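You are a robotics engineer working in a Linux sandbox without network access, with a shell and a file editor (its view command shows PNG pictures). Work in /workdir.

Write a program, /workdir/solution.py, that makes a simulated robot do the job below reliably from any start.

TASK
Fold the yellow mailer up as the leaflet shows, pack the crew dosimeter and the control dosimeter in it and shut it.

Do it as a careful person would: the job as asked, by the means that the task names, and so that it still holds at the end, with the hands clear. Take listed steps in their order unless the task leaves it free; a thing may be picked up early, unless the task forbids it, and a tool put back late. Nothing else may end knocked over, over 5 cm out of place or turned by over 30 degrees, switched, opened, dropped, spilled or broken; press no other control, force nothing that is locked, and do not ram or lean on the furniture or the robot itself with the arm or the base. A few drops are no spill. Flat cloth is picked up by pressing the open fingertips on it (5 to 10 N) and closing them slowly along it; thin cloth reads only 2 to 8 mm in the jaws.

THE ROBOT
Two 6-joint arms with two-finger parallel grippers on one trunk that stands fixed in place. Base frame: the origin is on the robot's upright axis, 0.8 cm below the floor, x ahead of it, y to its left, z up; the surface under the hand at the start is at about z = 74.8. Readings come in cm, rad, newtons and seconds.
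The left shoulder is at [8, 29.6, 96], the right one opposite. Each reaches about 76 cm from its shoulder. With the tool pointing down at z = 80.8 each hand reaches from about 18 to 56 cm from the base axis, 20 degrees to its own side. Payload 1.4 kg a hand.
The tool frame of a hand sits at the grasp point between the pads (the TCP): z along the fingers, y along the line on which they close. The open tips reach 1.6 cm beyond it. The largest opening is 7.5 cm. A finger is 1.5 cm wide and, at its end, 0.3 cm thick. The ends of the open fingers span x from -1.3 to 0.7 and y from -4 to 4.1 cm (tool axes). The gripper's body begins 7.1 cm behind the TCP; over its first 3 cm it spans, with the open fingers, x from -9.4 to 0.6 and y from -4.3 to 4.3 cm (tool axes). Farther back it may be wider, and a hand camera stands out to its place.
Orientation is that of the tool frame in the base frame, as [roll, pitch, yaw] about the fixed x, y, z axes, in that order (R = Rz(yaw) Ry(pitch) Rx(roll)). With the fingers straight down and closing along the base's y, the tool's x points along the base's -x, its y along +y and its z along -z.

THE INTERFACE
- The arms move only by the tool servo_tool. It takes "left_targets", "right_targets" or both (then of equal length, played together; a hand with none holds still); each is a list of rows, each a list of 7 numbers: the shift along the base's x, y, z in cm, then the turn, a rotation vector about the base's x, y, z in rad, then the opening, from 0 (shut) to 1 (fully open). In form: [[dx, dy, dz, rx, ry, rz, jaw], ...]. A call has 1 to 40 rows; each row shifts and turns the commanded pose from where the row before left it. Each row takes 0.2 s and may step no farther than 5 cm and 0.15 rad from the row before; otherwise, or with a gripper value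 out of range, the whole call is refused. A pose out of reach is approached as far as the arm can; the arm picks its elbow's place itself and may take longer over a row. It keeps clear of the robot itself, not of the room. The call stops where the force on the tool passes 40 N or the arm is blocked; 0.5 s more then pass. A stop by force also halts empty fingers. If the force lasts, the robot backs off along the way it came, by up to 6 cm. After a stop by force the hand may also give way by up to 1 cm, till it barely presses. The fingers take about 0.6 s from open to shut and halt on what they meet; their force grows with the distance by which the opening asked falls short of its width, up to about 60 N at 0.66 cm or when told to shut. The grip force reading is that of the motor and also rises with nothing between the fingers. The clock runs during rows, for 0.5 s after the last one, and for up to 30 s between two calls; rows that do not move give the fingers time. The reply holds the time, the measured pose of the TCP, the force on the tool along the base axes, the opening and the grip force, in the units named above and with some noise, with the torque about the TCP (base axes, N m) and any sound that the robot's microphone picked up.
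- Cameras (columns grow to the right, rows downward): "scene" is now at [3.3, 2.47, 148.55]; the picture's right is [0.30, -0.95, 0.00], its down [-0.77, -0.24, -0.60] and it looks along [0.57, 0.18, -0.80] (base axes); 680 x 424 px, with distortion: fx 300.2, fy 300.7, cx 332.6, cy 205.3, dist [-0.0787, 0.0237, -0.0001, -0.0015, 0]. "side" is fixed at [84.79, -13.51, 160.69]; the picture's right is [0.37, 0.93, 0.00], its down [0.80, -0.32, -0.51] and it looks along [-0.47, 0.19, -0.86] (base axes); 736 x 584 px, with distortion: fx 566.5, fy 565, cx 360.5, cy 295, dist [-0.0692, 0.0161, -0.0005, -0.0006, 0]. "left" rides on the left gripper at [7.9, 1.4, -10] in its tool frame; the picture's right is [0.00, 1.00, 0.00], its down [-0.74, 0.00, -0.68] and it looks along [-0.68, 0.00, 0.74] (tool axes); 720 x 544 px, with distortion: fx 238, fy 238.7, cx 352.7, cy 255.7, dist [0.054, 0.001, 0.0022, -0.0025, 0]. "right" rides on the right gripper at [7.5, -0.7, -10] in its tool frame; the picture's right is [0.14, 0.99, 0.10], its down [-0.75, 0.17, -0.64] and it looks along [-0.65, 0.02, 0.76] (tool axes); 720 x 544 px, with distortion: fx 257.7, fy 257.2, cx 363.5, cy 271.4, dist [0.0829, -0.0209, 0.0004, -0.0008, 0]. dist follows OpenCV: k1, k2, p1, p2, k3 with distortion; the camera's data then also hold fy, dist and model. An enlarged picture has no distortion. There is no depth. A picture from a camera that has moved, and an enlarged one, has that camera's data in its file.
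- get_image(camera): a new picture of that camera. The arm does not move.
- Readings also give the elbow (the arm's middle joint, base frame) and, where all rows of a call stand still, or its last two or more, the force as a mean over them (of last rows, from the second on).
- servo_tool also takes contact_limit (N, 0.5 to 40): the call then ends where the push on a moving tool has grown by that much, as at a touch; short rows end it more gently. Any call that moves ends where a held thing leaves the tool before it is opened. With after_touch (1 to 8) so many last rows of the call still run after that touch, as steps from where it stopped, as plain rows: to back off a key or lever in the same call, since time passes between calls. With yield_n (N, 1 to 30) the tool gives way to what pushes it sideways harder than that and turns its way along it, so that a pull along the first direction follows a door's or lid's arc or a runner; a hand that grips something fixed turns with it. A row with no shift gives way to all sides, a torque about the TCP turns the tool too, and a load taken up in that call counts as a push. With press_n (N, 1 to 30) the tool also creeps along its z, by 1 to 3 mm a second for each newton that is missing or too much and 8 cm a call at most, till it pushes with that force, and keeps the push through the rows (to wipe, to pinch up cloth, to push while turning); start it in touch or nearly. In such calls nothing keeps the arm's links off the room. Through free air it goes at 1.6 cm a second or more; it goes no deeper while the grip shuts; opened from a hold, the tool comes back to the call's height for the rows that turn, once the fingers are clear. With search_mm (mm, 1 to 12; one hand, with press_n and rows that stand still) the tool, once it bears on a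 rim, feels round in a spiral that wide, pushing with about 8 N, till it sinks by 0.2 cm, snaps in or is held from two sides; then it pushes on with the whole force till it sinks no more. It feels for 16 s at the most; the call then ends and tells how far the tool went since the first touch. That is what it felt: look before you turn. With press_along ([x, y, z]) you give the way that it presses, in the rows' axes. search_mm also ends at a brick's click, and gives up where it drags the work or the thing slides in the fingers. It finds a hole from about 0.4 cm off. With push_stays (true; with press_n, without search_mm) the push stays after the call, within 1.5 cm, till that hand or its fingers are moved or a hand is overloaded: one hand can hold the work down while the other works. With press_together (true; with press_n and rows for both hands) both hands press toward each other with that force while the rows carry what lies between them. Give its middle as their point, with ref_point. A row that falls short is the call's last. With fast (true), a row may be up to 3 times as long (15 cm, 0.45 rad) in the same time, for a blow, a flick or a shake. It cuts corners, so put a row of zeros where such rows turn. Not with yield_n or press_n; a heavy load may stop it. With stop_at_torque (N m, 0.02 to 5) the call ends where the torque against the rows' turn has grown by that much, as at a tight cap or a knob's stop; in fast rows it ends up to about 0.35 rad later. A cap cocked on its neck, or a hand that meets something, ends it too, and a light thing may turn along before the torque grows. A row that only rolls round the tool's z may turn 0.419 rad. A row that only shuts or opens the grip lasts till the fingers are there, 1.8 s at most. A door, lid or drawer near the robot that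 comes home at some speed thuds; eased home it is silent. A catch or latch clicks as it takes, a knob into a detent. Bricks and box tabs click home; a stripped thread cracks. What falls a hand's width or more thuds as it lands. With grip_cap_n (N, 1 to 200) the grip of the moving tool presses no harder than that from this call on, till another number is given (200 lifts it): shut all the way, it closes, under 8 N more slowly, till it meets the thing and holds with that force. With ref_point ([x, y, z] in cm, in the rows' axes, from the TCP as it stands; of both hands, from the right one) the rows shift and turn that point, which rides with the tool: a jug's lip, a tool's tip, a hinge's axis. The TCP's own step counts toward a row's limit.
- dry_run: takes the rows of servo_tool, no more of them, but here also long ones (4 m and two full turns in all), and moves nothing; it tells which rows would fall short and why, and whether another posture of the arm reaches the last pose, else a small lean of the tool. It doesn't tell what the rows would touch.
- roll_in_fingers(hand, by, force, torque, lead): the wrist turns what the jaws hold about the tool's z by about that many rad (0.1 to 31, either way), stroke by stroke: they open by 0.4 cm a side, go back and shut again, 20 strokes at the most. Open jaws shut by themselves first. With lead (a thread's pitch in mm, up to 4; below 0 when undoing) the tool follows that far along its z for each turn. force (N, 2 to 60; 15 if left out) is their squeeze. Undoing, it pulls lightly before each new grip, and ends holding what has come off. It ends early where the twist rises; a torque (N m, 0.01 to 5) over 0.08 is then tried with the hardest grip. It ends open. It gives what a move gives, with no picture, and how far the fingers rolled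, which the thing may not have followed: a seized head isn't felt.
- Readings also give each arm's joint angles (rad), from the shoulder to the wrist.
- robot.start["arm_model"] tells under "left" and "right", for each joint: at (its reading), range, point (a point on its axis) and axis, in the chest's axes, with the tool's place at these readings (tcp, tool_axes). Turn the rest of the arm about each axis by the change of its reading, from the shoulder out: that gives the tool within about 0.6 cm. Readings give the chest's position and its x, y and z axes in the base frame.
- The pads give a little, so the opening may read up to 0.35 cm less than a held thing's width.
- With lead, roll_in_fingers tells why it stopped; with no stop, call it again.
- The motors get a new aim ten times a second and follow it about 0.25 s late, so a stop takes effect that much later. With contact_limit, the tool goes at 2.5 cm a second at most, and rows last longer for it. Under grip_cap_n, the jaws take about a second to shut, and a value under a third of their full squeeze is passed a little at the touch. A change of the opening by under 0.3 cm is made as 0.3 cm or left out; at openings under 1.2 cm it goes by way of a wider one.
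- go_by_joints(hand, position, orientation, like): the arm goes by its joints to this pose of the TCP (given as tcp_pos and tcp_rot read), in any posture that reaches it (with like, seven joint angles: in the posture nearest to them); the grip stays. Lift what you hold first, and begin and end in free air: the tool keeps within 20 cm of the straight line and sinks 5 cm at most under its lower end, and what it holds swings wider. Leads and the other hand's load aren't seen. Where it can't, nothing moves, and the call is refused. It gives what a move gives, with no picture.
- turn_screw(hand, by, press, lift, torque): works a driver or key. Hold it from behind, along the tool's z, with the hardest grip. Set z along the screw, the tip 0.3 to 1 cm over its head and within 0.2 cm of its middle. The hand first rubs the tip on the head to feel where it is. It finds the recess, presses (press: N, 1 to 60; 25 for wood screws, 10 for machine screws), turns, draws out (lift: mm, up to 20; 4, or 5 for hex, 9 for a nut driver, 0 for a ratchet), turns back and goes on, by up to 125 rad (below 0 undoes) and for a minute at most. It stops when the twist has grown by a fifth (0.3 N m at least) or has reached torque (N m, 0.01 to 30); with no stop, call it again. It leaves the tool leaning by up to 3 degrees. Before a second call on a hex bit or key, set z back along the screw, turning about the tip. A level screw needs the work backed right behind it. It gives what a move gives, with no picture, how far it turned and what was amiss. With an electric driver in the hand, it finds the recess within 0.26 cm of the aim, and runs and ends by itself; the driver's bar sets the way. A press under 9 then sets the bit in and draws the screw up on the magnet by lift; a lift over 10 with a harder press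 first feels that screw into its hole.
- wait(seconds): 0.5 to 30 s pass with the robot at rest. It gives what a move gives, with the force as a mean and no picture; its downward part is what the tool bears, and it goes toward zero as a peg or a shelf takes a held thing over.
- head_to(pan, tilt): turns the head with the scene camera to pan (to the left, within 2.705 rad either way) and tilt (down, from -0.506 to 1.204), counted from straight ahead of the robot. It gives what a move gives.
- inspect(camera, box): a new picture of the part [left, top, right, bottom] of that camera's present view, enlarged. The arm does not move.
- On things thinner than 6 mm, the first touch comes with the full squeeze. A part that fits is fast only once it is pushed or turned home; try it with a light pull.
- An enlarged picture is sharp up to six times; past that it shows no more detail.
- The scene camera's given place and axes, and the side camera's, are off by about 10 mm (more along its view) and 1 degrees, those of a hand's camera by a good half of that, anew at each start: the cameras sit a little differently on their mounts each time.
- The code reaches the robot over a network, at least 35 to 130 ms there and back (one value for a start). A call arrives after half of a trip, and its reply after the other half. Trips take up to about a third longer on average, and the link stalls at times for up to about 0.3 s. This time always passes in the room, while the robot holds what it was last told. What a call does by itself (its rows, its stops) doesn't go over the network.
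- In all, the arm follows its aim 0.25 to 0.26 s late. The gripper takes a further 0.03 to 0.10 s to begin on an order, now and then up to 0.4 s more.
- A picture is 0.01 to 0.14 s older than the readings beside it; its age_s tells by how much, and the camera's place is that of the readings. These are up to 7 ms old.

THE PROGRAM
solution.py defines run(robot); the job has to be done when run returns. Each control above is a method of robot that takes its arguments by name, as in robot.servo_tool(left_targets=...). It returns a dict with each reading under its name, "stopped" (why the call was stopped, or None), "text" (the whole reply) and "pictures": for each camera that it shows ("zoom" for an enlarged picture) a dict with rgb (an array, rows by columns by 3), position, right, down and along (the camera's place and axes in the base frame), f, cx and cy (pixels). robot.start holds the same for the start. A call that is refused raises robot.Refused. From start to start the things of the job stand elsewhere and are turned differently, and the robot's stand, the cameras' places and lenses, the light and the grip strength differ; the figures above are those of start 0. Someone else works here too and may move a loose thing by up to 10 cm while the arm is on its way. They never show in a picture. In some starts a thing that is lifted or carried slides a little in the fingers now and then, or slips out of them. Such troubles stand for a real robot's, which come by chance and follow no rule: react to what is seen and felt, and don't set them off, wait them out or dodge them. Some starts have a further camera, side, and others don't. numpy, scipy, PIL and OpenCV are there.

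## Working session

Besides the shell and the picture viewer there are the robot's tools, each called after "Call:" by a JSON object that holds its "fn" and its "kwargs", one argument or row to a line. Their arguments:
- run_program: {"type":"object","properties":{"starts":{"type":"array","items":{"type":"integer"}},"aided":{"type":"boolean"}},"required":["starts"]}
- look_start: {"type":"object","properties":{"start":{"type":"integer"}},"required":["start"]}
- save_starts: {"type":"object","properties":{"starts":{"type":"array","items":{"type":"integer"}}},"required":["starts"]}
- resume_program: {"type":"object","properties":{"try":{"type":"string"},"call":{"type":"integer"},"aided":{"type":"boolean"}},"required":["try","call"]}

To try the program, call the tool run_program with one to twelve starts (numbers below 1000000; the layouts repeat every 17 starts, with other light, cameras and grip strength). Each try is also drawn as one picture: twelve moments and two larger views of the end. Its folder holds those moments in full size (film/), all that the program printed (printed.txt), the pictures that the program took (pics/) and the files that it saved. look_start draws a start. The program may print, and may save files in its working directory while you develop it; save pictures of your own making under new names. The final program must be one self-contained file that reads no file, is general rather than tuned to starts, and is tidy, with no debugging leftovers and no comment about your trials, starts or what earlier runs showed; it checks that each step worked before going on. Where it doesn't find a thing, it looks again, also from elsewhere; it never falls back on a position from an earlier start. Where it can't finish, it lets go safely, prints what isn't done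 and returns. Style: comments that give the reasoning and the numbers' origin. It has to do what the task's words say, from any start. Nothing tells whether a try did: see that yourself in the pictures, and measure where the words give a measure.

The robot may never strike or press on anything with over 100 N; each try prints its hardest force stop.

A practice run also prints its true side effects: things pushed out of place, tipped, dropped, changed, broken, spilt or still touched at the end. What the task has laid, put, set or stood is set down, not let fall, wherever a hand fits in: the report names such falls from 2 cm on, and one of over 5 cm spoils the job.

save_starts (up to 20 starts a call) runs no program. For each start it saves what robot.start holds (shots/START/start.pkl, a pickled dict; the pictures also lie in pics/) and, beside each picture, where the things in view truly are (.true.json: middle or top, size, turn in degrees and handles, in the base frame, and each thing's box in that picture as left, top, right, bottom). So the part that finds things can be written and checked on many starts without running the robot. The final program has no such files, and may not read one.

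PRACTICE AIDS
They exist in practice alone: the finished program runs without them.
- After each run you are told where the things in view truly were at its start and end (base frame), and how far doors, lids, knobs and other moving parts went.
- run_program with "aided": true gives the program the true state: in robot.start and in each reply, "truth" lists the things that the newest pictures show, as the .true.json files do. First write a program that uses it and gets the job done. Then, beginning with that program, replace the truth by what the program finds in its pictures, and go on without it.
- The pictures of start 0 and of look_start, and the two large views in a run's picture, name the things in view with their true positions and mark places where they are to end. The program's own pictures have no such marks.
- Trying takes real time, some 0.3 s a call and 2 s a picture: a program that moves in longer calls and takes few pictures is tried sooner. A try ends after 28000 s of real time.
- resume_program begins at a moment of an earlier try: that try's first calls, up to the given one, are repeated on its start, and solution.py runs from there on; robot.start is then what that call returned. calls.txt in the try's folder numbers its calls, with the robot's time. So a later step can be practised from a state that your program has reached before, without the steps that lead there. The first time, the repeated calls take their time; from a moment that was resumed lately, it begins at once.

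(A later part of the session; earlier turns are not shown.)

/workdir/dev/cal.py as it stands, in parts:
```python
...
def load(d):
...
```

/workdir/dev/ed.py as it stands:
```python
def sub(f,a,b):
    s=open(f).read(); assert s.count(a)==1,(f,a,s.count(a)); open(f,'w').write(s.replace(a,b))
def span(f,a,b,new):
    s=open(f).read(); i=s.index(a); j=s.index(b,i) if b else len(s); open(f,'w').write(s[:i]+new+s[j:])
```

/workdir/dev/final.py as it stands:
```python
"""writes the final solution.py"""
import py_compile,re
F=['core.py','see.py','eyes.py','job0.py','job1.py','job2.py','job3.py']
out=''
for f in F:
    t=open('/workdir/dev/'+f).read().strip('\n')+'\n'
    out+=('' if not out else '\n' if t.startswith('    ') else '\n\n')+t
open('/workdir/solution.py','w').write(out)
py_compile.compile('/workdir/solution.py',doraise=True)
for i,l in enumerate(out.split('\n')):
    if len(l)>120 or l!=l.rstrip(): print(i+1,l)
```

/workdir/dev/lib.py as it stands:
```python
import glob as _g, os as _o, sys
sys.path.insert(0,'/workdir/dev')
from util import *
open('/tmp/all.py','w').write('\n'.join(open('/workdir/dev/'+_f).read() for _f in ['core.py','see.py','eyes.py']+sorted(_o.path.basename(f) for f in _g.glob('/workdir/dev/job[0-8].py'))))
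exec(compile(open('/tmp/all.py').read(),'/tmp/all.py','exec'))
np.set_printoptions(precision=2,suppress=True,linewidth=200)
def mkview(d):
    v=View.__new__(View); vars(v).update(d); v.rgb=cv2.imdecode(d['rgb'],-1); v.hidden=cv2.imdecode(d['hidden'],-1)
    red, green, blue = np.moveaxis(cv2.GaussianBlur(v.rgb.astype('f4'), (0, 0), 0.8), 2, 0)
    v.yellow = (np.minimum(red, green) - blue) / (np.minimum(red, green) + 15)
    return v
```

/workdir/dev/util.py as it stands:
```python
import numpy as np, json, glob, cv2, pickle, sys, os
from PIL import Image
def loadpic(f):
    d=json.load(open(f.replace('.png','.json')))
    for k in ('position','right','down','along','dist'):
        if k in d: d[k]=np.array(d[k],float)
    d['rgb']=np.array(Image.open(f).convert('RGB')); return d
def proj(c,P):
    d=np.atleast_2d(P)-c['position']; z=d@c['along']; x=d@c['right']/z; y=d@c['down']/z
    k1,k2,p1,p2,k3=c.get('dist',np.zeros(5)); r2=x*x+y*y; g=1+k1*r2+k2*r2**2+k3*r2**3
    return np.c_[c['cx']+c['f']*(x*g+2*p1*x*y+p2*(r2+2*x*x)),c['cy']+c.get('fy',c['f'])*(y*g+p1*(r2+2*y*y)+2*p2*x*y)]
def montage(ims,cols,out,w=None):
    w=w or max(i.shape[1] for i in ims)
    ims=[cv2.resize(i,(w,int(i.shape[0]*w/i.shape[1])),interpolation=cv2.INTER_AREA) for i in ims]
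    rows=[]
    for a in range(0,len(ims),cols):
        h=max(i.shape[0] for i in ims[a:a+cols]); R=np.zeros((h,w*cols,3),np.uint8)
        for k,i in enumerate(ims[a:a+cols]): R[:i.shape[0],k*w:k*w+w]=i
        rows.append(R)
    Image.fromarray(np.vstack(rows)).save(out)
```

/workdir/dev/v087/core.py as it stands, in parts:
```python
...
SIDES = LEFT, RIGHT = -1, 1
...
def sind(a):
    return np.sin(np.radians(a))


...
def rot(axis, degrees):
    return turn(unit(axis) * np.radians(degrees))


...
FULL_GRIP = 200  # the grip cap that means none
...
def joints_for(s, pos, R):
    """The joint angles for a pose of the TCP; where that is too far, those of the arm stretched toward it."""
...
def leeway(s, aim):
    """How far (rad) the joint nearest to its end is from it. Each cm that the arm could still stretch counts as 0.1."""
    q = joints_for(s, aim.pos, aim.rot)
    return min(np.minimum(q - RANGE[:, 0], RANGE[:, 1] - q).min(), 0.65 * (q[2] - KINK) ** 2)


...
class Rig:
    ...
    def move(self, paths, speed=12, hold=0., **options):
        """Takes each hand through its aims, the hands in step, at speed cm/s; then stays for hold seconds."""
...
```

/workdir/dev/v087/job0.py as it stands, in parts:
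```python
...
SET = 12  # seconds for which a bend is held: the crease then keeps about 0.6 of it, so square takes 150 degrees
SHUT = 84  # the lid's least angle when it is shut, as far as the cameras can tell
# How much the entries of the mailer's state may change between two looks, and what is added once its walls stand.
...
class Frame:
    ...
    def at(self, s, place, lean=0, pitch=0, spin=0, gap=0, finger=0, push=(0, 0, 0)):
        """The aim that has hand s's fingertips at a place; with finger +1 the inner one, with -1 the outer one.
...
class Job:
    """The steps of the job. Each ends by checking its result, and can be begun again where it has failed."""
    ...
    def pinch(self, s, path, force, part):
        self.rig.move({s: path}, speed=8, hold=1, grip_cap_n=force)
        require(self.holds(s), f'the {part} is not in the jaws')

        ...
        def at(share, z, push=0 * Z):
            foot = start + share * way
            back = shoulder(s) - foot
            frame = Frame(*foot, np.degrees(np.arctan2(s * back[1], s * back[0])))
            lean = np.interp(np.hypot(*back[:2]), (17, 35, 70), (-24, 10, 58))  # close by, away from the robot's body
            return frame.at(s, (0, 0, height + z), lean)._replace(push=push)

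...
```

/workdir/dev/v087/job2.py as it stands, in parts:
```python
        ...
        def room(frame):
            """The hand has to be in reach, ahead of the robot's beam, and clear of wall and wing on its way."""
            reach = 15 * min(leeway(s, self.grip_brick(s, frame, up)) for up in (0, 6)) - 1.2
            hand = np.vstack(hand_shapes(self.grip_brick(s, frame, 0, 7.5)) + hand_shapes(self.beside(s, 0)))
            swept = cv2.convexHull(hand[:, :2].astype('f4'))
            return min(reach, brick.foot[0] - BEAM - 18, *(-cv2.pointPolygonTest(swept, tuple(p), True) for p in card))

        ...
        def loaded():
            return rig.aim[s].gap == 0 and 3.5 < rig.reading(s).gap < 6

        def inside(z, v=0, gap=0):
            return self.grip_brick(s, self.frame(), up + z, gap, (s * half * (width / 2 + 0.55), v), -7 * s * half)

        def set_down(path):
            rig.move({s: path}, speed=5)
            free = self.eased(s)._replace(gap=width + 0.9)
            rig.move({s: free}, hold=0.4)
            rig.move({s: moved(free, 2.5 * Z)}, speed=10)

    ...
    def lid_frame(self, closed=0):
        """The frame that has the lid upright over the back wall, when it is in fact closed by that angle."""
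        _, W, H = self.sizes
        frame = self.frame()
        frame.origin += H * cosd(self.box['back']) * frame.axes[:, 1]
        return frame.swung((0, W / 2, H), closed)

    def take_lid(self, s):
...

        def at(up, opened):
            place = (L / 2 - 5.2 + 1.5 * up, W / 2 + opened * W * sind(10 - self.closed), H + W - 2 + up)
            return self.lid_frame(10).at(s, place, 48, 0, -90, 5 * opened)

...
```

View /tmp/a.png

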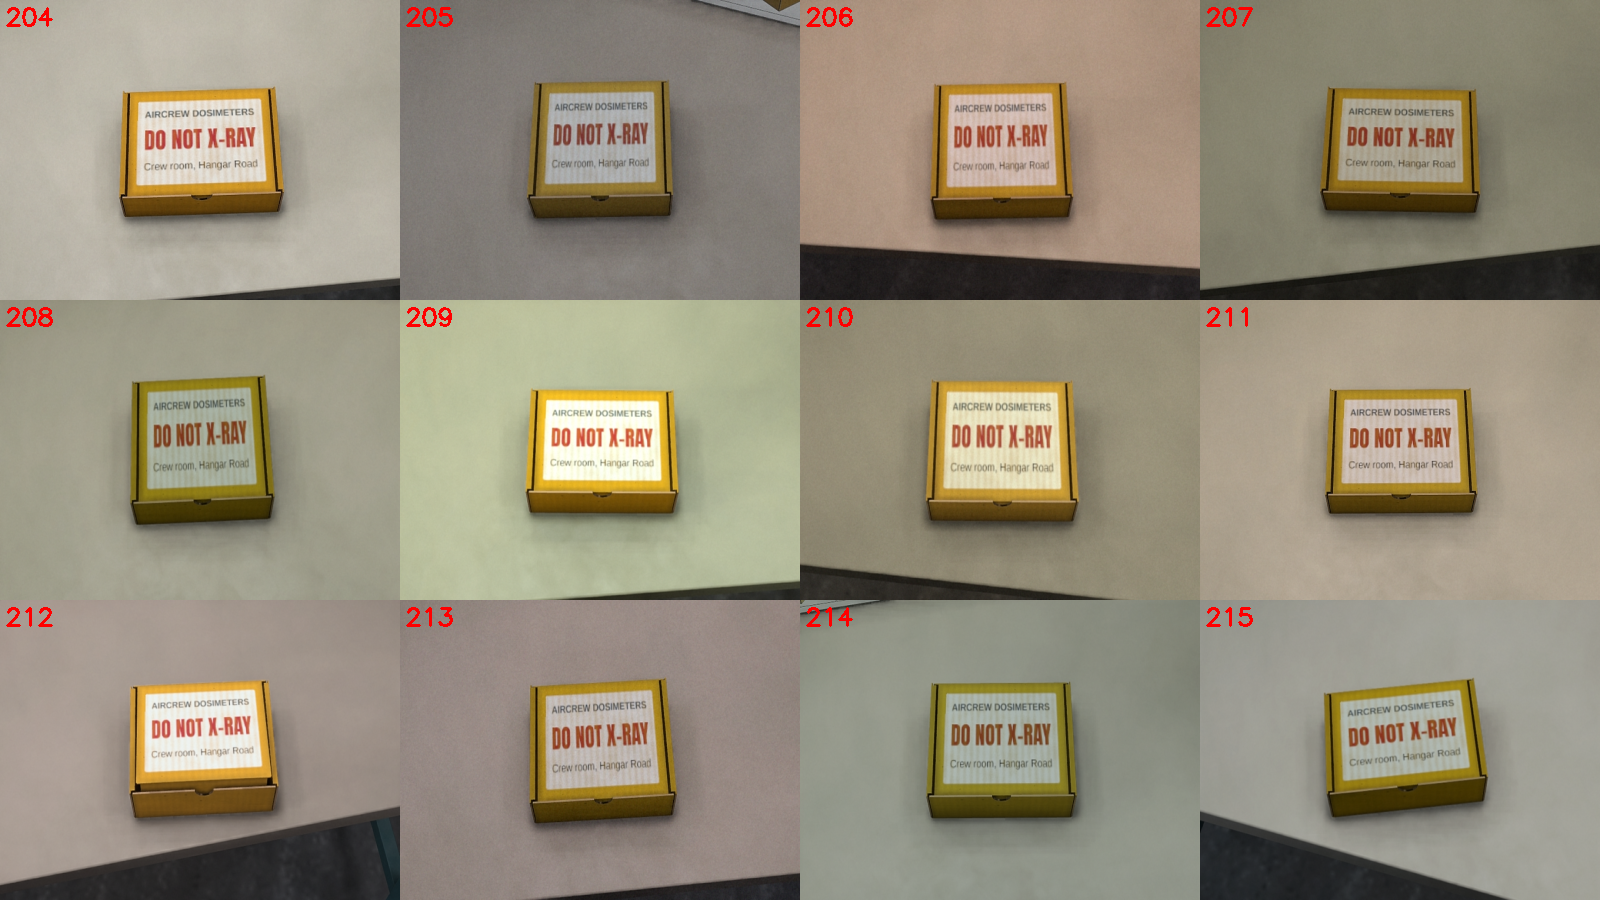

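```bash
cd /workdir/dev && cat > probe.py <<'E'
def run(robot):
    T={}
    for c in ('scene','left','right'):
        for t in robot.get_image(camera=c).get('truth',[]): T[t['name']]=t
    print({k[14:]:t['now'] for k,t in T.items() if 'now' in t})
E
cp probe.py ../solution.py; tail -42 ../runs/087_start212/calls.txt | tr '\n' ';'; ls ../runs/087_start212/pics | grep png | tail -14 | tr '\n' ' '; cat > q.py <<'E'
from util import *
fs=sorted(glob.glob('../runs/087_start212/pics/*.png'))
fs=[f for f in fs if 'zoom' in f or 'left' in f][-11:]
print(fs)
montage([np.array(Image.open(f).convert('RGB')) for f in [fs[3],fs[4],fs[7],fs[8],fs[9],fs[10]]],3,'/tmp/a.png',530)
E
python3 q.py
```

```text
304 655.1 s servo_tool;305 655.2 s inspect;306 660.1 s servo_tool;307 663.0 s servo_tool;308 667.8 s servo_tool;309 672.0 s servo_tool;310 678.0 s servo_tool;311 678.1 s inspect;312 683.3 s servo_tool;313 684.1 s go_by_joints;314 687.7 s servo_tool;315 687.8 s inspect;316 687.9 s get_image;317 688.4 s inspect;318 688.5 s get_image;319 693.0 s servo_tool;320 694.3 s servo_tool;321 695.7 s servo_tool;322 697.6 s servo_tool;323 698.8 s servo_tool;324 702.2 s servo_tool;325 703.3 s servo_tool;326 704.6 s servo_tool;327 705.7 s servo_tool;328 707.0 s servo_tool;329 707.8 s servo_tool;330 709.2 s servo_tool;331 710.5 s servo_tool;332 712.0 s servo_tool;333 713.0 s servo_tool;334 713.8 s servo_tool;335 715.9 s servo_tool;336 731.5 s wait;337 740.6 s servo_tool;338 741.4 s servo_tool;339 745.0 s servo_tool;340 745.1 s inspect;341 745.3 s get_image;342 745.8 s inspect;343 745.9 s get_image;344 750.9 s servo_tool;345 751.0 s inspect;324_zoom.png 341_zoom.png 342_zoom.png 346_zoom.png 353_zoom.png 357_zoom.png 358_left.png 359_zoom.png 360_left.png 384_zoom.png 385_left.png 386_zoom.png 387_left.png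 389_zoom.png ['../runs/087_start212/pics/346_zoom.png', '../runs/087_start212/pics/353_zoom.png', '../runs/087_start212/pics/357_zoom.png', '../runs/087_start212/pics/358_left.png', '../runs/087_start212/pics/359_zoom.png', '../runs/087_start212/pics/360_left.png', '../runs/087_start212/pics/384_zoom.png', '../runs/087_start212/pics/385_left.png', '../runs/087_start212/pics/386_zoom.png', '../runs/087_start212/pics/387_left.png', '../runs/087_start212/pics/389_zoom.png']
```

View /tmp/a.png

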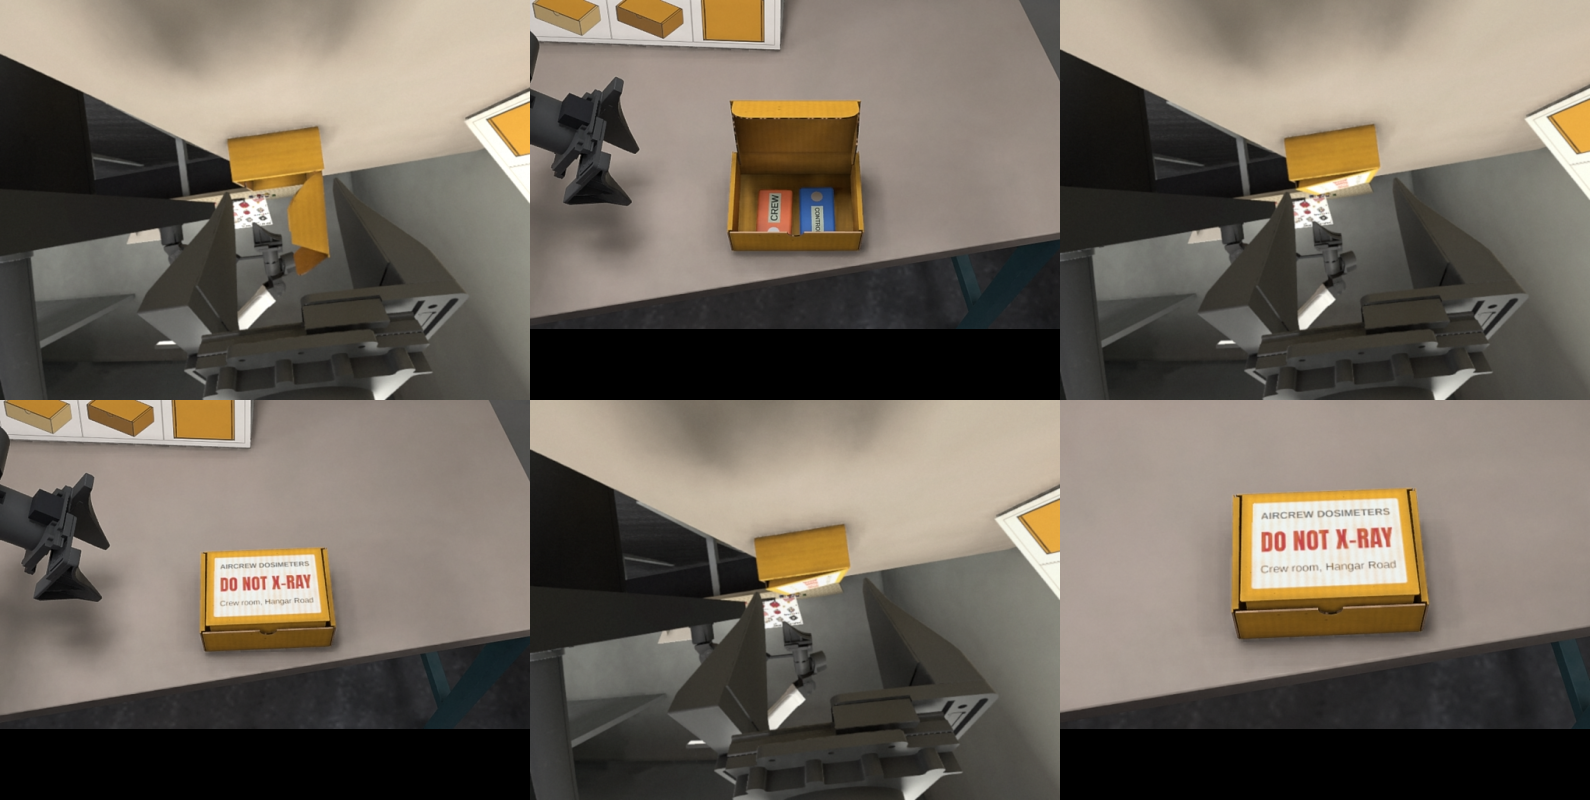

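Call:
{"fn": "resume_program", "kwargs": {
  "try": "087_start212",
  "call": 345,
  "aided": true
}}

```text
start 212: the program ran to its end; ended at 751 s after 3 calls; force stops 0; side effects: none; picture: runs/088_start212/film.png
truly, at the start (base frame, cm): yellow mailer middle [42.3, 14.4, 74.8], turned -100.0 degrees; crew dosimeter middle [57.0, 46.3, 75.5], turned 93.0 degrees; yellow mailer inside top [42.7, 14.3, 74.9], turned -100.0 degrees; control dosimeter middle [71.0, -13.6, 75.5], turned -82.0 degrees; yellow mailer left front ear middle [35.5, 26.8, 74.8], turned to -0.0 degrees (shut 90.0, open 0.0); yellow mailer left inner wall middle [45.3, 31.7, 74.8], turned to 0.0 degrees (shut 90.0, open 0.0); yellow mailer left wall top middle [44.8, 28.7, 74.8], turned to 0.0 degrees (shut 90.0, open 0.0); yellow mailer left outer wall middle [44.3, 25.6, 74.8], turned to 0.0 degrees (shut 90.0, open 0.0); yellow mailer right inner wall middle [39.2, -2.9, 74.8], turned to 0.0 degrees (shut 90.0, open 0.0); yellow mailer front wall middle [33.5, 15.9, 74.8], turned to 0.0 degrees (shut 90.0, open 0.0)
truly, at the end (base frame, cm): yellow mailer middle [42.9, -0.2, 74.8], turned -87.0 degrees; crew dosimeter middle [41.1, 2.7, 75.7], turned 3.0 degrees; yellow mailer inside top [43.3, -0.2, 74.9], turned -87.0 degrees; control dosimeter middle [41.5, -3.2, 75.7], turned -177.0 degrees
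truly, parts that move: yellow mailer left front ear turns from 90 (shut) to 0 (open) degrees: -0 at the start, -0 to 159.2 on the way, 89.5 at the end; yellow mailer left inner wall turns from 90 (shut) to 0 (open) degrees: 0 at the start, 0 to 114.2 on the way, 92.7 at the end; yellow mailer left wall top turns from 90 (shut) to 0 (open) degrees: 0 at the start, 0 to 103.4 on the way, 86.5 at the end; yellow mailer left outer wall turns from 90 (shut) to 0 (open) degrees: 0 at the start, -2.1 to 90.5 on the way, 89.5 at the end; yellow mailer right inner wall turns from 90 (shut) to 0 (open) degrees: 0 at the start, 0 to 109.1 on the way, 92.6 at the end; yellow mailer front wall turns from 90 (shut) to 0 (open) degrees: 0 at the start, 0 to 106.3 on the way, 89.4 at the end; yellow mailer left back ear turns from 90 (shut) to 0 (open) degrees: 0 at the start, -9.6 to 158.2 on the way, 89.5 at the end; yellow mailer right outer wall turns from 90 (shut) to 0 (open) degrees: 0 at the start, 0 to 90.5 on the way, 89.5 at the end
{}
```

```bash
cd /workdir/dev && python3 final.py && cmp ../solution.py v087/solution.py && cat > q.py <<'E'
from util import *
fs=sorted(glob.glob('../runs/087_start212/pics/*_zoom.png'))[-19:-3]
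ims=[]
for f in fs:
    c=loadpic(f); m=proj(c,np.array([43,0,80.]))[0]; h=int(15*c['f']/80)
    im=cv2.getRectSubPix(c['rgb'],(2*h,2*h),tuple(map(float,m))); im=cv2.resize(im,(330,330)); cv2.putText(im,f[-12:-9],(5,25),0,.8,(255,0,0),2); ims.append(im)
montage(ims,4,'/tmp/a.png',330)
E
python3 q.py; sed -n 215,304p ../runs/087_start212/calls.txt | grep -v servo_tool | tr '\n' ';'
```

```text
215 464.5 s get_image;219 474.5 s inspect;226 489.9 s inspect;227 490.1 s inspect;228 490.4 s get_image;229 490.5 s inspect;234 509.0 s go_by_joints;235 509.1 s inspect;236 509.3 s get_image;237 509.4 s inspect;243 530.5 s go_by_joints;244 530.6 s inspect;245 530.8 s get_image;246 530.9 s inspect;248 534.7 s get_image;252 544.1 s inspect;259 560.0 s inspect;260 560.3 s inspect;261 560.5 s inspect;264 568.2 s inspect;276 592.6 s wait;279 604.0 s go_by_joints;280 604.1 s inspect;281 604.4 s inspect;284 611.1 s inspect;296 635.4 s wait;299 646.4 s go_by_joints;300 646.5 s inspect;301 646.9 s inspect;
```

View /tmp/a.png

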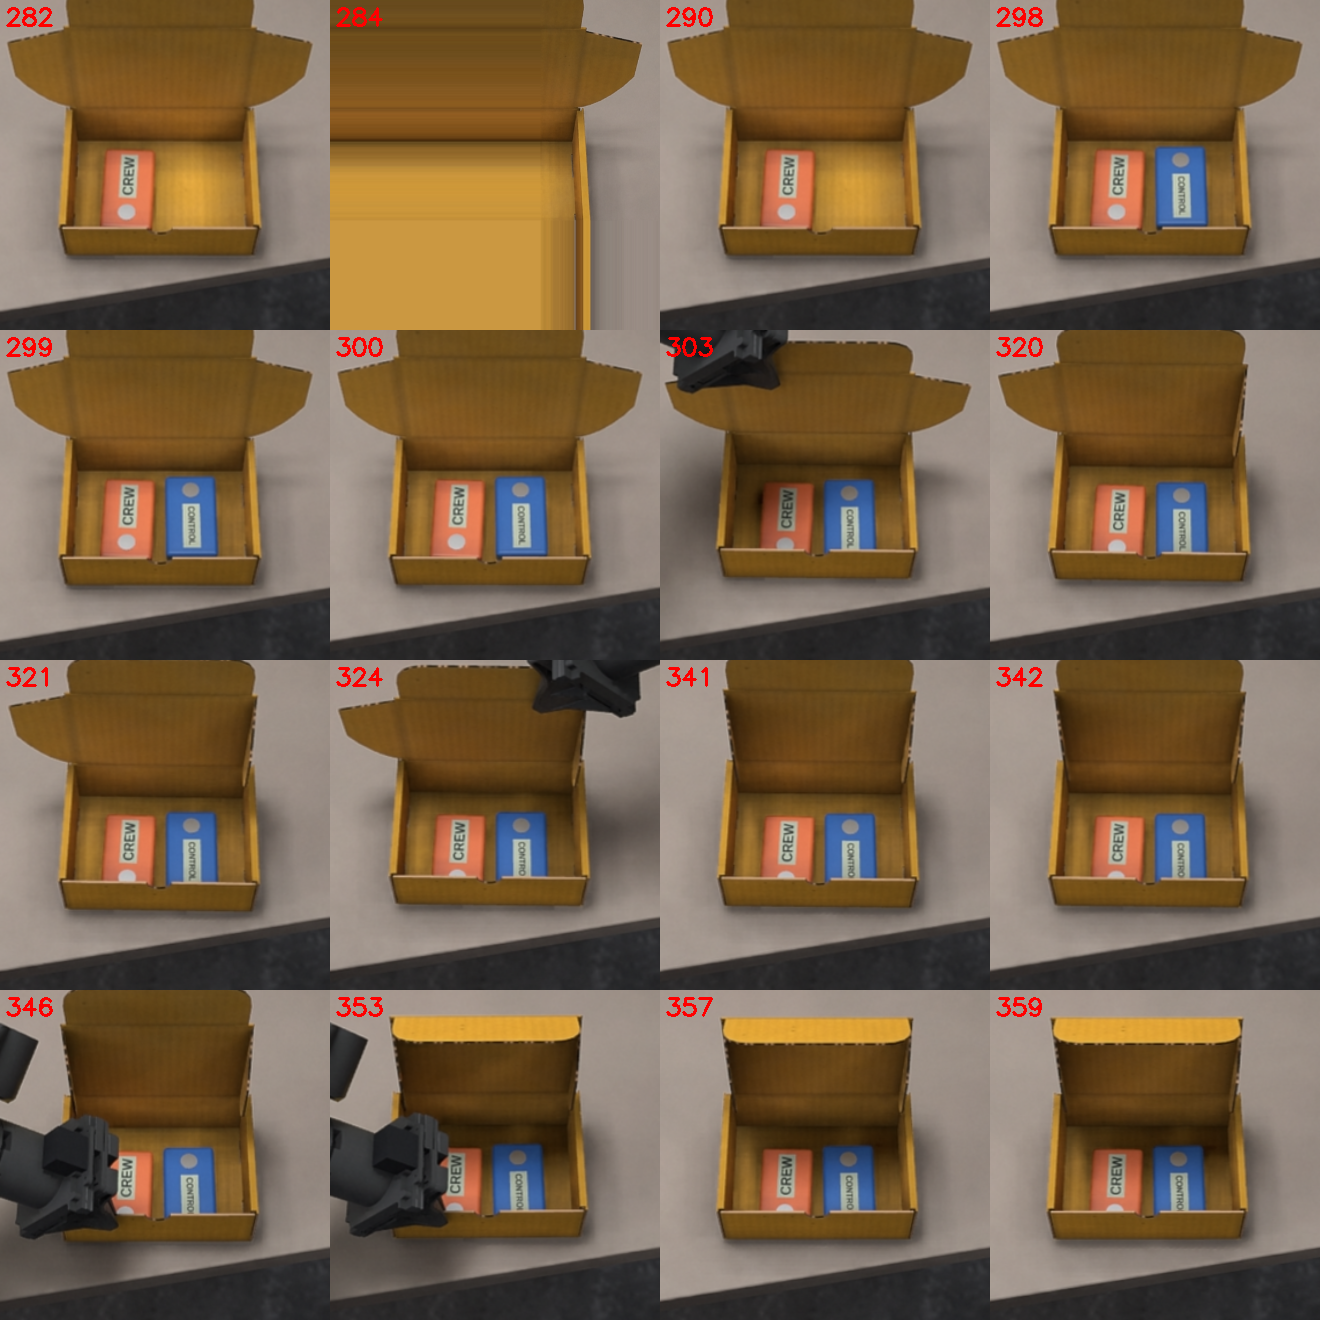

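```bash
cd /workdir/dev && cat > rel.py <<'E'
from lib import *
for f in sorted(sum((glob.glob(f'../runs/{a}*/hist.pkl') for a in sys.argv[1:]),[])):
    H=pickle.load(open(f,'rb')); last={}; out=''; W=None
    try: W=list(pickle.load(open(f.replace('hist','check'),'rb')).values())[-1][1]['job']['box']['W']
    except Exception: continue
    for h in H:
        T={t['name']:t for t in h['truth'] or []}; m=T.get('yellow mailer')
        if not m: continue
        for n in ('crew','control'):
            d=T.get(n+' dosimeter')
            if not d: continue
            u,v,z=(np.array(d['centre'])-m['centre'])@rot(Z,m['yaw'])
            if abs(u)<7 and abs(v)<6 and z<1.25:
                if n not in last: out+=f" | {n[:2]} set v={v:.1f} (play {(W-d['size'][0])/2:.1f})"; last[n]=v
                elif abs(v-last[n])>.28: out+=f" {n[:2]} {h['tag']}@{h['t']:.0f} {v:.1f}"; last[n]=v
    if out: print(f.split('/')[2],out)
E
python3 rel.py 085 082 081; for s in 76 68; do sed -n '/== fold_wings/,/== fold_tuck/p' ../runs/085_start$s/log.txt | grep -E "take_lid|pinch" | sed -E 's/ [lr]([fb]e|O|T|I)=(8[5-9]|9[0-9])//g' | cut -c1-170; done
```

```text
081_start52  | cr set v=0.2 (play 1.8) | co set v=-0.3 (play 1.8) cr pinch:1@540 -0.5 co pinch:1@540 -1.0 cr pinch:1@584 -0.9 co pinch:1@584 -1.5 cr take_front:12@630 -0.5 co take_front:12@630 -1.2
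081_start56  | cr set v=0.2 (play 1.4) | co set v=0.2 (play 1.4) cr pinch:1@622 -0.6 co pinch:1@622 -0.7 cr steer:4@672 -0.9 cr pinch:1@708 -0.6 co pinch:1@708 -0.4
081_start57  | cr set v=0.4 (play 2.3) | co set v=0.3 (play 2.3) cr pinch:1@561 -0.3 co pinch:1@561 -0.4 cr pinch:1@604 -0.9 co pinch:1@604 -1.0 cr pinch:1@648 -0.6 co lower_lid:23@704 -0.7
081_start58  | cr set v=0.4 (play 1.6) | co set v=0.2 (play 1.6) cr pinch:1@563 -0.1 co pinch:1@563 -0.4 cr pinch:1@605 -0.4 co pinch:1@605 -0.8 cr fold_tuck:11@654 -0.1 co steer:4@700 -0.5
081_start59  | cr set v=-0.2 (play 2.0) | co set v=0.5 (play 2.0) cr pinch:1@571 -0.7 co pinch:1@571 0.2 co pinch:1@614 -0.1 co fold_tuck:14@673 0.1
081_start65  | cr set v=0.1 (play 1.6) | co set v=0.4 (play 1.6) cr pinch:1@601 -0.8 co pinch:1@601 -0.4 co steer:4@738 -0.1 cr steer:4@740 -0.2 co steer:4@740 0.2 cr steer:4@741 0.5 co steer:4@741 0.9 cr lower_lid:26@775 1.8 co lower_lid:26@775 1.8 cr withdraw:6@788 -1.1 co withdraw:6@788 -1.2
082_start53  | cr set v=0.2 (play 2.4) | co set v=0.3 (play 2.4) cr pinch:1@564 -0.7 co pinch:1@564 -0.6 cr pinch:1@652 -0.3 co pinch:1@652 -0.3
082_start54  | cr set v=0.3 (play 1.6) | co set v=0.6 (play 1.6) cr shove:15@655 0.0 cr pinch:1@691 -0.3 co pinch:1@691 -0.1
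082_start60  | cr set v=0.5 (play 2.0) | co set v=0.1 (play 2.0) cr pinch:1@515 0.0 co pinch:1@515 -0.4 cr pinch:1@556 -0.6 co pinch:1@556 -1.2
082_start61  | cr set v=0.1 (play 2.0) | co set v=0.9 (play 2.0) cr pinch:1@556 -1.0 co pinch:1@556 -0.0 cr pinch:1@598 -1.6 co pinch:1@598 -0.7
082_start62  | cr set v=0.2 (play 1.6) | co set v=0.2 (play 1.6) cr pinch:1@634 -0.4 co pinch:1@634 -0.4
082_start63  | cr set v=0.4 (play 1.0) | co set v=0.5 (play 1.0) cr pinch:1@524 -0.0 co pinch:1@524 0.0 cr pinch:1@567 -0.3 co pinch:1@567 -0.3
082_start66  | cr set v=-0.0 (play 1.6)
082_start67  | cr set v=0.3 (play 1.8) | co set v=-0.0 (play 1.8) cr pinch:1@549 -0.4 co pinch:1@549 -0.7 cr pinch:1@592 -0.9 co pinch:1@592 -1.1 cr pinch:1@636 -0.6 co withdraw:6@666 -0.9
085_start64  | cr set v=0.2 (play 2.3) | co set v=0.6 (play 2.3) cr pinch:1@579 -0.2 co pinch:1@579 0.3
085_start65  | cr set v=0.1 (play 1.6) | co set v=0.3 (play 1.6) cr pinch:1@574 -0.8 co pinch:1@574 -0.5 cr pinch:1@617 -1.2 co pinch:1@617 -0.8
085_start66  | cr set v=-0.3 (play 1.6) | co set v=0.2 (play 1.6) cr pinch:1@519 -1.0 co pinch:1@519 -0.6
085_start67  | cr set v=0.3 (play 1.8) | co set v=0.0 (play 1.8) cr pinch:1@553 -0.3 co pinch:1@553 -0.3 cr pinch:1@639 0.0
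085_start68  | cr set v=0.2 (play 2.0) | co set v=0.4 (play 2.0) co pinch:1@546 0.1 cr steer:4@558 -0.1 cr pinch:1@590 -0.5 co pinch:1@590 -0.3 cr take_front:14@635 -0.2
085_start69  | cr set v=-0.2 (play 1.8) | co set v=-0.1 (play 1.8) cr pinch:1@542 -0.8 co pinch:1@542 -0.9 co pinch:1@585 -1.6 co fold_tuck:14@644 -1.3
085_start72  | cr set v=-0.1 (play 2.4) | co set v=0.3 (play 2.4) cr pinch:1@506 -1.0 co pinch:1@506 -0.6 cr pinch:1@549 -2.0 co pinch:1@549 -1.6
085_start73  | cr set v=-0.0 (play 1.4) | co set v=0.2 (play 1.4) cr pinch:1@566 -0.4 co pinch:1@566 -0.3 cr pinch:1@610 -0.8 co pinch:1@610 -0.6 co pinch:1@655 -0.3 cr lower_lid:24@715 -0.5
085_start74  | cr set v=0.4 (play 2.3) | co set v=0.5 (play 2.3) cr pinch:1@556 -0.3 co pinch:1@556 -0.4 co pinch:1@599 -0.9 cr steer:4@607 -0.6 cr pinch:1@642 -0.2 co steer:4@695 -0.6
085_start75  | cr set v=0.3 (play 1.6) | co set v=-0.0 (play 1.6) cr steer:4@552 -0.0 co pinch:1@588 -0.4 cr steer:4@595 -0.3 cr pinch:1@632 0.0 co steer:4@691 -0.2
085_start76  | cr set v=-0.1 (play 2.0) | co set v=0.8 (play 2.0) cr pinch:1@714 -0.9 co pinch:1@714 -0.0 cr pinch:1@756 -1.2 co pinch:1@756 -0.4
085_start79  | cr set v=0.6 (play 1.7) | co set v=0.2 (play 1.7) cr pinch:1@534 -0.2 co pinch:1@534 -0.6 cr pinch:1@577 -0.5 co pinch:1@577 -0.9
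   LOOK take_lid:3 [388 395] [42.4 0.5 74.5] -89/0 F=90 B=89 lid=5   TRUE [42.3 -0.1 74.8] -90/0 F=89 B=89 lid=3
711 take_lid:14 l e[-0.1 0.1 0.4] F[-0 -0 0] g4.99 :: [42.3 -0.1 74.8] -90/0 F=89 B=89 lid=3
714 pinch:1 l e[0.1 0.2 -0.3] F[1 -0 -1] g0.1 :: [43.0 0.0 74.8] -90/0 F=89 B=90 lid=10 tuck=2
   LOOK take_lid:17 [321 332] [43.0 0.6 74.5] -89/0 F=90 B=89 lid=13   TRUE [43.0 0.0 74.8] -90/0 F=89 B=90 lid=10 tuck=2
   LOOK take_lid:3 [422 434] [42.5 0.5 74.5] -89/0 F=90 B=89 lid=9 rW=102   TRUE [42.3 -0.1 74.8] -90/0 rW=99
753 take_lid:14 r e[-0.1 -0.2 0.2] F[0 0 0] g5.02 :: [42.3 -0.1 74.8] -90/0 F=89 B=90 lid=6 tuck=2 rW=99
756 pinch:1 r e[0.1 -0.2 -0.2] F[-0 -1 0] g0.13 :: [42.8 -0.2 74.8] -90/0 F=89 B=90 lid=10 rW=99
   LOOK take_lid:17 [362 371] [42.9 0.4 74.5] -89/0 F=90 B=89 lid=12 rW=102   TRUE [42.8 -0.2 74.8] -90/0 F=89 B=90 lid=10 rW=99
   LOOK take_lid:3 [388 393] [38.7 0.4 74.8] -89/0 F=90 B=89 lid=3 tuck=6   TRUE [39.6 1.0 74.9] -88/0
544 take_lid:14 l e[-0.1 0.3 0.2] F[-2 0 0] g4.99 :: [39.6 1.0 74.9] -88/0 F=90 B=89 lid=2 tuck=6
546 pinch:1 l e[0.2 0.3 -0.3] F[1 0 0] g0.11 :: [39.8 1.0 74.9] -88/0 F=90 B=90 lid=9 tuck=2
   LOOK take_lid:17 [322 334] [38.9 0.5 74.8] -88/0 F=90 B=89 lid=12   TRUE [39.8 1.0 74.9] -88/0 F=90 B=90 lid=9 tuck=2
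   LOOK take_lid:3 [383 385] [38.5 0.3 74.8] -88/0 F=90 B=89 lid=7 tuck=2 rW=96   TRUE [39.4 0.8 74.9] -88/0 rW=95
587 take_lid:14 r e[0.0 0.0 0.4] F[-0 -0 -0] g4.99 :: [39.4 0.8 74.9] -88/0 F=90 B=91 lid=5 tuck=3 rW=95
590 pinch:1 r e[0.3 -0.0 0.1] F[1 -1 3] g0.13 :: [39.9 0.8 74.9] -88/0 F=90 B=91 lid=9 rW=95
   LOOK take_lid:17 [335 344] [39.0 0.3 74.8] -88/0 F=90 B=89 lid=12 rW=96   TRUE [39.9 0.8 74.9] -88/0 F=90 B=91 lid=9 rW=95
```

```bash
cd /workdir/dev && cat > q.py <<'E'
from lib import *
seen=set()
for f in sorted(glob.glob('../runs/08[125]*/check.pkl'))[::-1]:
    C=pickle.load(open(f,'rb')); n=int(f.split('start')[1].split('/')[0])%17
    if 'fold_wings' not in C or n in seen: continue
    seen.add(n)
    J=Job.__new__(Job); J.box=C['fold_wings'][1]['job']['box']; L,W,H=J.sizes; out=f'{n:2d} x={J.box["x"]:.1f} W={W:.1f} closed={J.closed:.0f} '
    for s in SIDES:
        def old(up,opened): return J.lid_frame(10).at(s,(L/2-5.2+1.5*up,W/2+opened*W*sind(10-J.closed),H+W-2+up),48,0,-90)
        def new(up,c,lean=48): return J.lid_frame(c).at(s,(L/2-5.2+1.5*up,W/2,H+W-2+up),lean,0,-90)
        out+=' | old %.2f'%min(leeway(s,old(u,o)) for u,o in ((4,1),(0,1),(0,0)))+' new '+' '.join('%.2f'%min(leeway(s,new(u,J.closed-2,l)) for u in (0,4)) for l in (36,42,48,54))
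    print(out,joints_for(1,*new(0,J.closed-2)[:2]))
for f in sorted(glob.glob('../runs/08[125]*/looks.pkl')):
    Ls=[l for l in pickle.load(open(f,'rb')) if l['tag'].startswith('view_lid')]
    if Ls: l=Ls[-1]; print(f[8:19],'%.1f'%(l['after']['lid']+l['after']['back']-90),end='; ')
E
python3 q.py
```

```text
11 x=42.1 W=11.6 closed=4  | old 0.77 new 0.54 0.60 0.66 0.62 | old 0.76 new 0.49 0.55 0.61 0.62 [ 0.36  0.64  1.46  0.67  0.8  -1.09]
 8 x=42.3 W=12.6 closed=5  | old 0.78 new 0.44 0.51 0.58 0.63 | old 0.75 new 0.40 0.46 0.53 0.59 [ 0.37  0.62  1.37  0.75  0.81 -1.08]
 7 x=39.1 W=12.3 closed=5  | old 0.78 new 0.61 0.68 0.74 0.64 | old 0.77 new 0.58 0.64 0.70 0.63 [ 0.4   0.49  1.64  0.58  0.83 -1.05]
 6 x=38.8 W=12.7 closed=-0  | old 0.78 new 0.42 0.49 0.56 0.62 | old 0.78 new 0.39 0.46 0.53 0.60 [ 0.4   0.6   1.45  0.74  0.79 -1.03]
 5 x=38.7 W=11.0 closed=-1  | old 0.79 new 0.47 0.54 0.61 0.62 | old 0.78 new 0.44 0.51 0.58 0.61 [ 0.4   0.57  1.53  0.69  0.79 -1.02]
 4 x=38.4 W=12.8 closed=-0  | old 0.79 new 0.43 0.50 0.57 0.62 | old 0.79 new 0.41 0.48 0.56 0.62 [ 0.41  0.59  1.46  0.72  0.8  -1.01]
 1 x=37.1 W=12.1 closed=1  | old 0.69 new 0.41 0.44 0.47 0.50 | old 0.87 new 0.54 0.64 0.75 0.68 [ 0.53  0.55  1.52  0.56  0.87 -0.84]
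 0 x=38.7 W=11.9 closed=3  | old 0.78 new 0.51 0.58 0.64 0.62 | old 0.77 new 0.48 0.54 0.59 0.62 [ 0.38  0.51  1.58  0.67  0.8  -1.06]
16 x=39.8 W=11.9 closed=3  | old 0.78 new 0.52 0.58 0.65 0.62 | old 0.77 new 0.48 0.55 0.61 0.62 [ 0.38  0.56  1.53  0.66  0.81 -1.06]
15 x=39.1 W=11.3 closed=2  | old 0.78 new 0.54 0.61 0.67 0.62 | old 0.78 new 0.52 0.58 0.65 0.62 [ 0.4   0.55  1.58  0.62  0.81 -1.03]
14 x=38.8 W=12.0 closed=-1  | old 0.78 new 0.43 0.50 0.56 0.61 | old 0.78 new 0.40 0.47 0.54 0.60 [ 0.38  0.58  1.49  0.73  0.79 -1.04]
13 x=39.2 W=12.5 closed=5  | old 0.78 new 0.52 0.59 0.65 0.64 | old 0.78 new 0.49 0.56 0.63 0.63 [ 0.41  0.49  1.57  0.65  0.83 -1.03]
12 x=38.8 W=10.7 closed=4  | old 0.79 new 0.68 0.74 0.75 0.64 | old 0.78 new 0.66 0.72 0.74 0.63 [ 0.41  0.5   1.72  0.49  0.83 -1.02]
10 x=38.7 W=12.8 closed=1  | old 0.78 new 0.43 0.50 0.56 0.62 | old 0.78 new 0.41 0.47 0.54 0.61 [ 0.39  0.56  1.49  0.72  0.8  -1.03]
 9 x=38.6 W=12.8 closed=1  | old 0.78 new 0.46 0.53 0.59 0.62 | old 0.79 new 0.45 0.53 0.60 0.62 [ 0.41  0.56  1.51  0.67  0.81 -1.01]
 3 x=38.1 W=11.5 closed=1  | old 0.84 new 0.13 0.37 0.60 0.84 | old -0.15 new -0.08 -0.16 -0.25 -0.36 [-0.09  0.68  1.33  1.43  0.78 -1.95]
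 2 x=38.7 W=12.9 closed=-1  | old 0.79 new 0.37 0.45 0.52 0.60 | old 0.78 new 0.32 0.39 0.47 0.54 [ 0.4   0.6   1.4   0.8   0.79 -1.03]
081_start52 89.8; 081_start56 100.0; 081_start57 89.6; 081_start58 89.2; 081_start59 89.6; 081_start65 89.0; 082_start53 89.9; 082_start54 89.9; 082_start60 89.7; 082_start61 89.7; 082_start62 89.0; 082_start63 89.0; 082_start67 65.1; 085_start64 89.6; 085_start65 89.8; 085_start66 100.3; 085_start67 89.7; 085_start68 89.9; 085_start69 89.6; 085_start72 89.8; 085_start73 89.6; 085_start74 89.4; 085_start75 88.7; 085_start76 89.9; 085_start79 90.0; 
```

```bash
cd /workdir/dev && cat > e.py <<'E'
from ed import *
span('job2.py','''        def at(up, opened):''','''        self.holder = s, 'lid\'''','''        def at(closed, up=0, gap=0):
            return self.lid_frame(closed).at(s, (L / 2 - 5.2 + 1.5 * up, W / 2, H + W - 2 + up), 48, 0, -90, gap)

        # Jaws that snap shut askew jerk the box from under its load. They err backward, so that the load can only
        # slide away from the front wall, where the tuck flap needs room.
        self.rig.move({s: [at(self.closed - 2.5, up, 5) for up in (4, 0)]})
        self.pinch(s, [at(self.closed - 2.5, gap=gap) for gap in (3.5, 1.8, 0)], FULL_GRIP, 'lid')
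        self.rig.move({s: at(10)}, speed=3)
''')
sub('job2.py',"rig, H, half = self.rig, self.box['H'], self.halves[name]","rig, (_, W, H), half = self.rig, self.sizes, self.halves[name]")
sub('job2.py','''                if loaded():
                    set_down([inside(0.8), inside(0.45, 0.3)])
''','''                if loaded():  # its far end goes to 0.7 from the back wall, leaving the front free for the tuck flap
                    set_down([inside(0.8), inside(0.45, W / 2 - 4.95)])
''')
sub('job0.py',"SHUT = 84  # the lid's least angle when it is shut, as far as the cameras can tell","SHUT = 87  # a shut lid lies at 90 degrees, which the cameras tell to within 2")
E
python3 e.py; python3 mk.py -r 085_start72,085_start69,085_start76,085_start73,085_start65 packcrew..
```

```text
085_start72 call 207 420.5 420.5
085_start69 call 225 465.6 465.6
085_start76 call 223 451.0 451.0
085_start73 call 233 490.1 490.1
085_start65 call 233 472.4 472.4
```

Call:
{"fn": "resume_program", "kwargs": {
  "try": "085_start72",
  "call": 207,
  "aided": true
}}

```text
start 72: the program ran to its end; ended at 693 s after 148 calls; force stops 0; side effects: none; picture: runs/089_start72/film.png
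truly, at the start (base frame, cm): yellow mailer middle [34.5, 8.2, 73.1], turned 167.0 degrees; crew dosimeter middle [39.2, 33.5, 74.0], turned 178.0 degrees; yellow mailer inside top [34.4, 7.7, 73.2], turned 167.0 degrees; control dosimeter middle [24.7, -35.6, 74.0], turned 143.0 degrees; yellow mailer lid middle [30.3, -9.6, 73.1], turned to 0.0 degrees (shut 90.0, open 0.0); yellow mailer left lid wing middle [39.1, -12.0, 73.1], turned to 0.0 degrees (shut 90.0, open 0.0); yellow mailer back wall middle [32.4, -0.8, 73.1], turned to -0.0 degrees (shut 90.0, open 0.0); yellow mailer tuck flap middle [28.3, -18.1, 73.1], turned to -0.0 degrees (shut 90.0, open 0.0); yellow mailer left back ear middle [42.5, -3.0, 73.1], turned to 0.0 degrees (shut 90.0, open 0.0); yellow mailer right lid wing middle [21.3, -7.8, 73.1], turned to 0.0 degrees (shut 90.0, open 0.0); yellow mailer right back ear middle [22.3, 1.8, 73.1], turned to 0.0 degrees (shut 90.0, open 0.0); yellow mailer left outer wall middle [44.8, 5.7, 73.1], turned to 0.0 degrees (shut 90.0, open 0.0); yellow mailer left wall top middle [47.8, 5.0, 73.1], turned to 0.0 degrees (shut 90.0, open 0.0); yellow mailer right outer wall middle [24.1, 10.6, 73.1], turned to -0.0 degrees (shut 90.0, open 0.0); yellow mailer left inner wall middle [50.8, 4.3, 73.1], turned to 0.0 degrees (shut 90.0, open 0.0); yellow mailer right wall top middle [21.1, 11.3, 73.1], turned to -0.0 degrees (shut 90.0, open 0.0)
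truly, at the end (base frame, cm): yellow mailer middle [38.7, 1.5, 73.1], turned -87.0 degrees; crew dosimeter middle [39.5, 4.4, 74.2], turned -177.0 degrees; yellow mailer inside top [39.1, 1.5, 73.2], turned -87.0 degrees; control dosimeter middle [40.1, -1.3, 74.2], turned -177.0 degrees
truly, parts that move: yellow mailer lid turns from 90 (shut) to 0 (open) degrees: 0 at the start, -35.8 to 91.5 on the way, 91.5 at the end; yellow mailer left lid wing turns from 90 (shut) to 0 (open) degrees: 0 at the start, -0.1 to 160.2 on the way, 95.5 at the end; yellow mailer back wall turns from 90 (shut) to 0 (open) degrees: -0 at the start, -0 to 145.7 on the way, 90.4 at the end; yellow mailer tuck flap turns from 90 (shut) to 0 (open) degrees: -0 at the start, -18.2 to 135.4 on the way, 88 at the end; yellow mailer left back ear turns from 90 (shut) to 0 (open) degrees: 0 at the start, -10.8 to 152.9 on the way, 89.6 at the end; yellow mailer right lid wing turns from 90 (shut) to 0 (open) degrees: 0 at the start, 0 to 155.4 on the way, 92.4 at the end; yellow mailer right back ear turns from 90 (shut) to 0 (open) degrees: 0 at the start, -10.8 to 153.1 on the way, 89.6 at the end; yellow mailer left outer wall turns from 90 (shut) to 0 (open) degrees: 0 at the start, 0 to 90.5 on the way, 89.5 at the end
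DONE [38.7 1.5 73.1] -87/0  []
```

Call:
{"fn": "resume_program", "kwargs": {
  "try": "085_start69",
  "call": 225,
  "aided": true
}}

```text
start 69: the program ran to its end; ended at 736 s after 142 calls; force stops 0; side effects: none; picture: runs/090_start69/film.png
truly, at the start (base frame, cm): yellow mailer middle [34.0, 6.8, 74.6], turned 158.0 degrees; crew dosimeter middle [48.6, 28.5, 75.5], turned -20.0 degrees; yellow mailer inside top [33.8, 6.4, 74.7], turned 158.0 degrees; control dosimeter middle [38.6, -32.6, 75.5], turned -73.0 degrees; yellow mailer lid middle [27.6, -9.3, 74.6], turned to -0.0 degrees (shut 90.0, open 0.0); yellow mailer left lid wing middle [36.0, -12.9, 74.6], turned to 0.0 degrees (shut 90.0, open 0.0); yellow mailer front wall middle [37.1, 14.8, 74.6], turned to 0.0 degrees (shut 90.0, open 0.0); yellow mailer back wall middle [30.7, -1.3, 74.6], turned to -0.0 degrees (shut 90.0, open 0.0); yellow mailer right front ear middle [27.6, 18.5, 74.6], turned to -0.0 degrees (shut 90.0, open 0.0); yellow mailer left back ear middle [40.3, -5.0, 74.6], turned to 0.0 degrees (shut 90.0, open 0.0); yellow mailer tuck flap middle [24.5, -17.0, 74.6], turned to -0.0 degrees (shut 90.0, open 0.0); yellow mailer right lid wing middle [19.0, -6.2, 74.6], turned to 0.0 degrees (shut 90.0, open 0.0); yellow mailer right outer wall middle [24.1, 10.7, 74.6], turned to -0.0 degrees (shut 90.0, open 0.0); yellow mailer left front ear middle [46.6, 10.9, 74.6], turned to -0.0 degrees (shut 90.0, open 0.0); yellow mailer right back ear middle [21.3, 2.6, 74.6], turned to 0.0 degrees (shut 90.0, open 0.0); yellow mailer right wall top middle [21.3, 11.8, 74.6], turned to -0.0 degrees (shut 90.0, open 0.0)
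truly, at the end (base frame, cm): yellow mailer middle [36.0, 5.4, 74.6], turned -90.0 degrees; crew dosimeter middle [36.9, 8.2, 75.7], turned -1.0 degrees; control dosimeter middle [36.6, 2.3, 75.7], turned 1.0 degrees; yellow mailer left wall top middle [35.9, 13.0, 80.2], turned to 88.0 degrees (shut 90.0, open 0.0); yellow mailer left outer wall middle [35.9, 13.3, 77.4], turned to 89.5 degrees (shut 90.0, open 0.0); yellow mailer left inner wall middle [35.9, 12.8, 77.5], turned to 91.8 degrees (shut 90.0, open 0.0); yellow mailer left lid wing middle [35.8, 12.3, 77.9], turned to 93.9 degrees (shut 90.0, open 0.0)
truly, parts that move: yellow mailer lid turns from 90 (shut) to 0 (open) degrees: -0 at the start, -38.3 to 91.5 on the way, 91.5 at the end; yellow mailer left lid wing turns from 90 (shut) to 0 (open) degrees: 0 at the start, -1 to 157.5 on the way, 93.9 at the end; yellow mailer front wall turns from 90 (shut) to 0 (open) degrees: 0 at the start, 0 to 120.9 on the way, 89.4 at the end; yellow mailer back wall turns from 90 (shut) to 0 (open) degrees: -0 at the start, -0 to 146.3 on the way, 90.5 at the end; yellow mailer right front ear turns from 90 (shut) to 0 (open) degrees: -0 at the start, -0 to 164.1 on the way, 89.5 at the end; yellow mailer left back ear turns from 90 (shut) to 0 (open) degrees: 0 at the start, -11.9 to 151.2 on the way, 89.5 at the end; yellow mailer tuck flap turns from 90 (shut) to 0 (open) degrees: -0 at the start, -18.1 to 130.5 on the way, 88 at the end; yellow mailer right lid wing turns from 90 (shut) to 0 (open) degrees: 0 at the start, 0 to 153.5 on the way, 91.5 at the end
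DONE [36.0 5.4 74.6] -90/0 lO=90 lT=88 lI=92 lW=94 []
```

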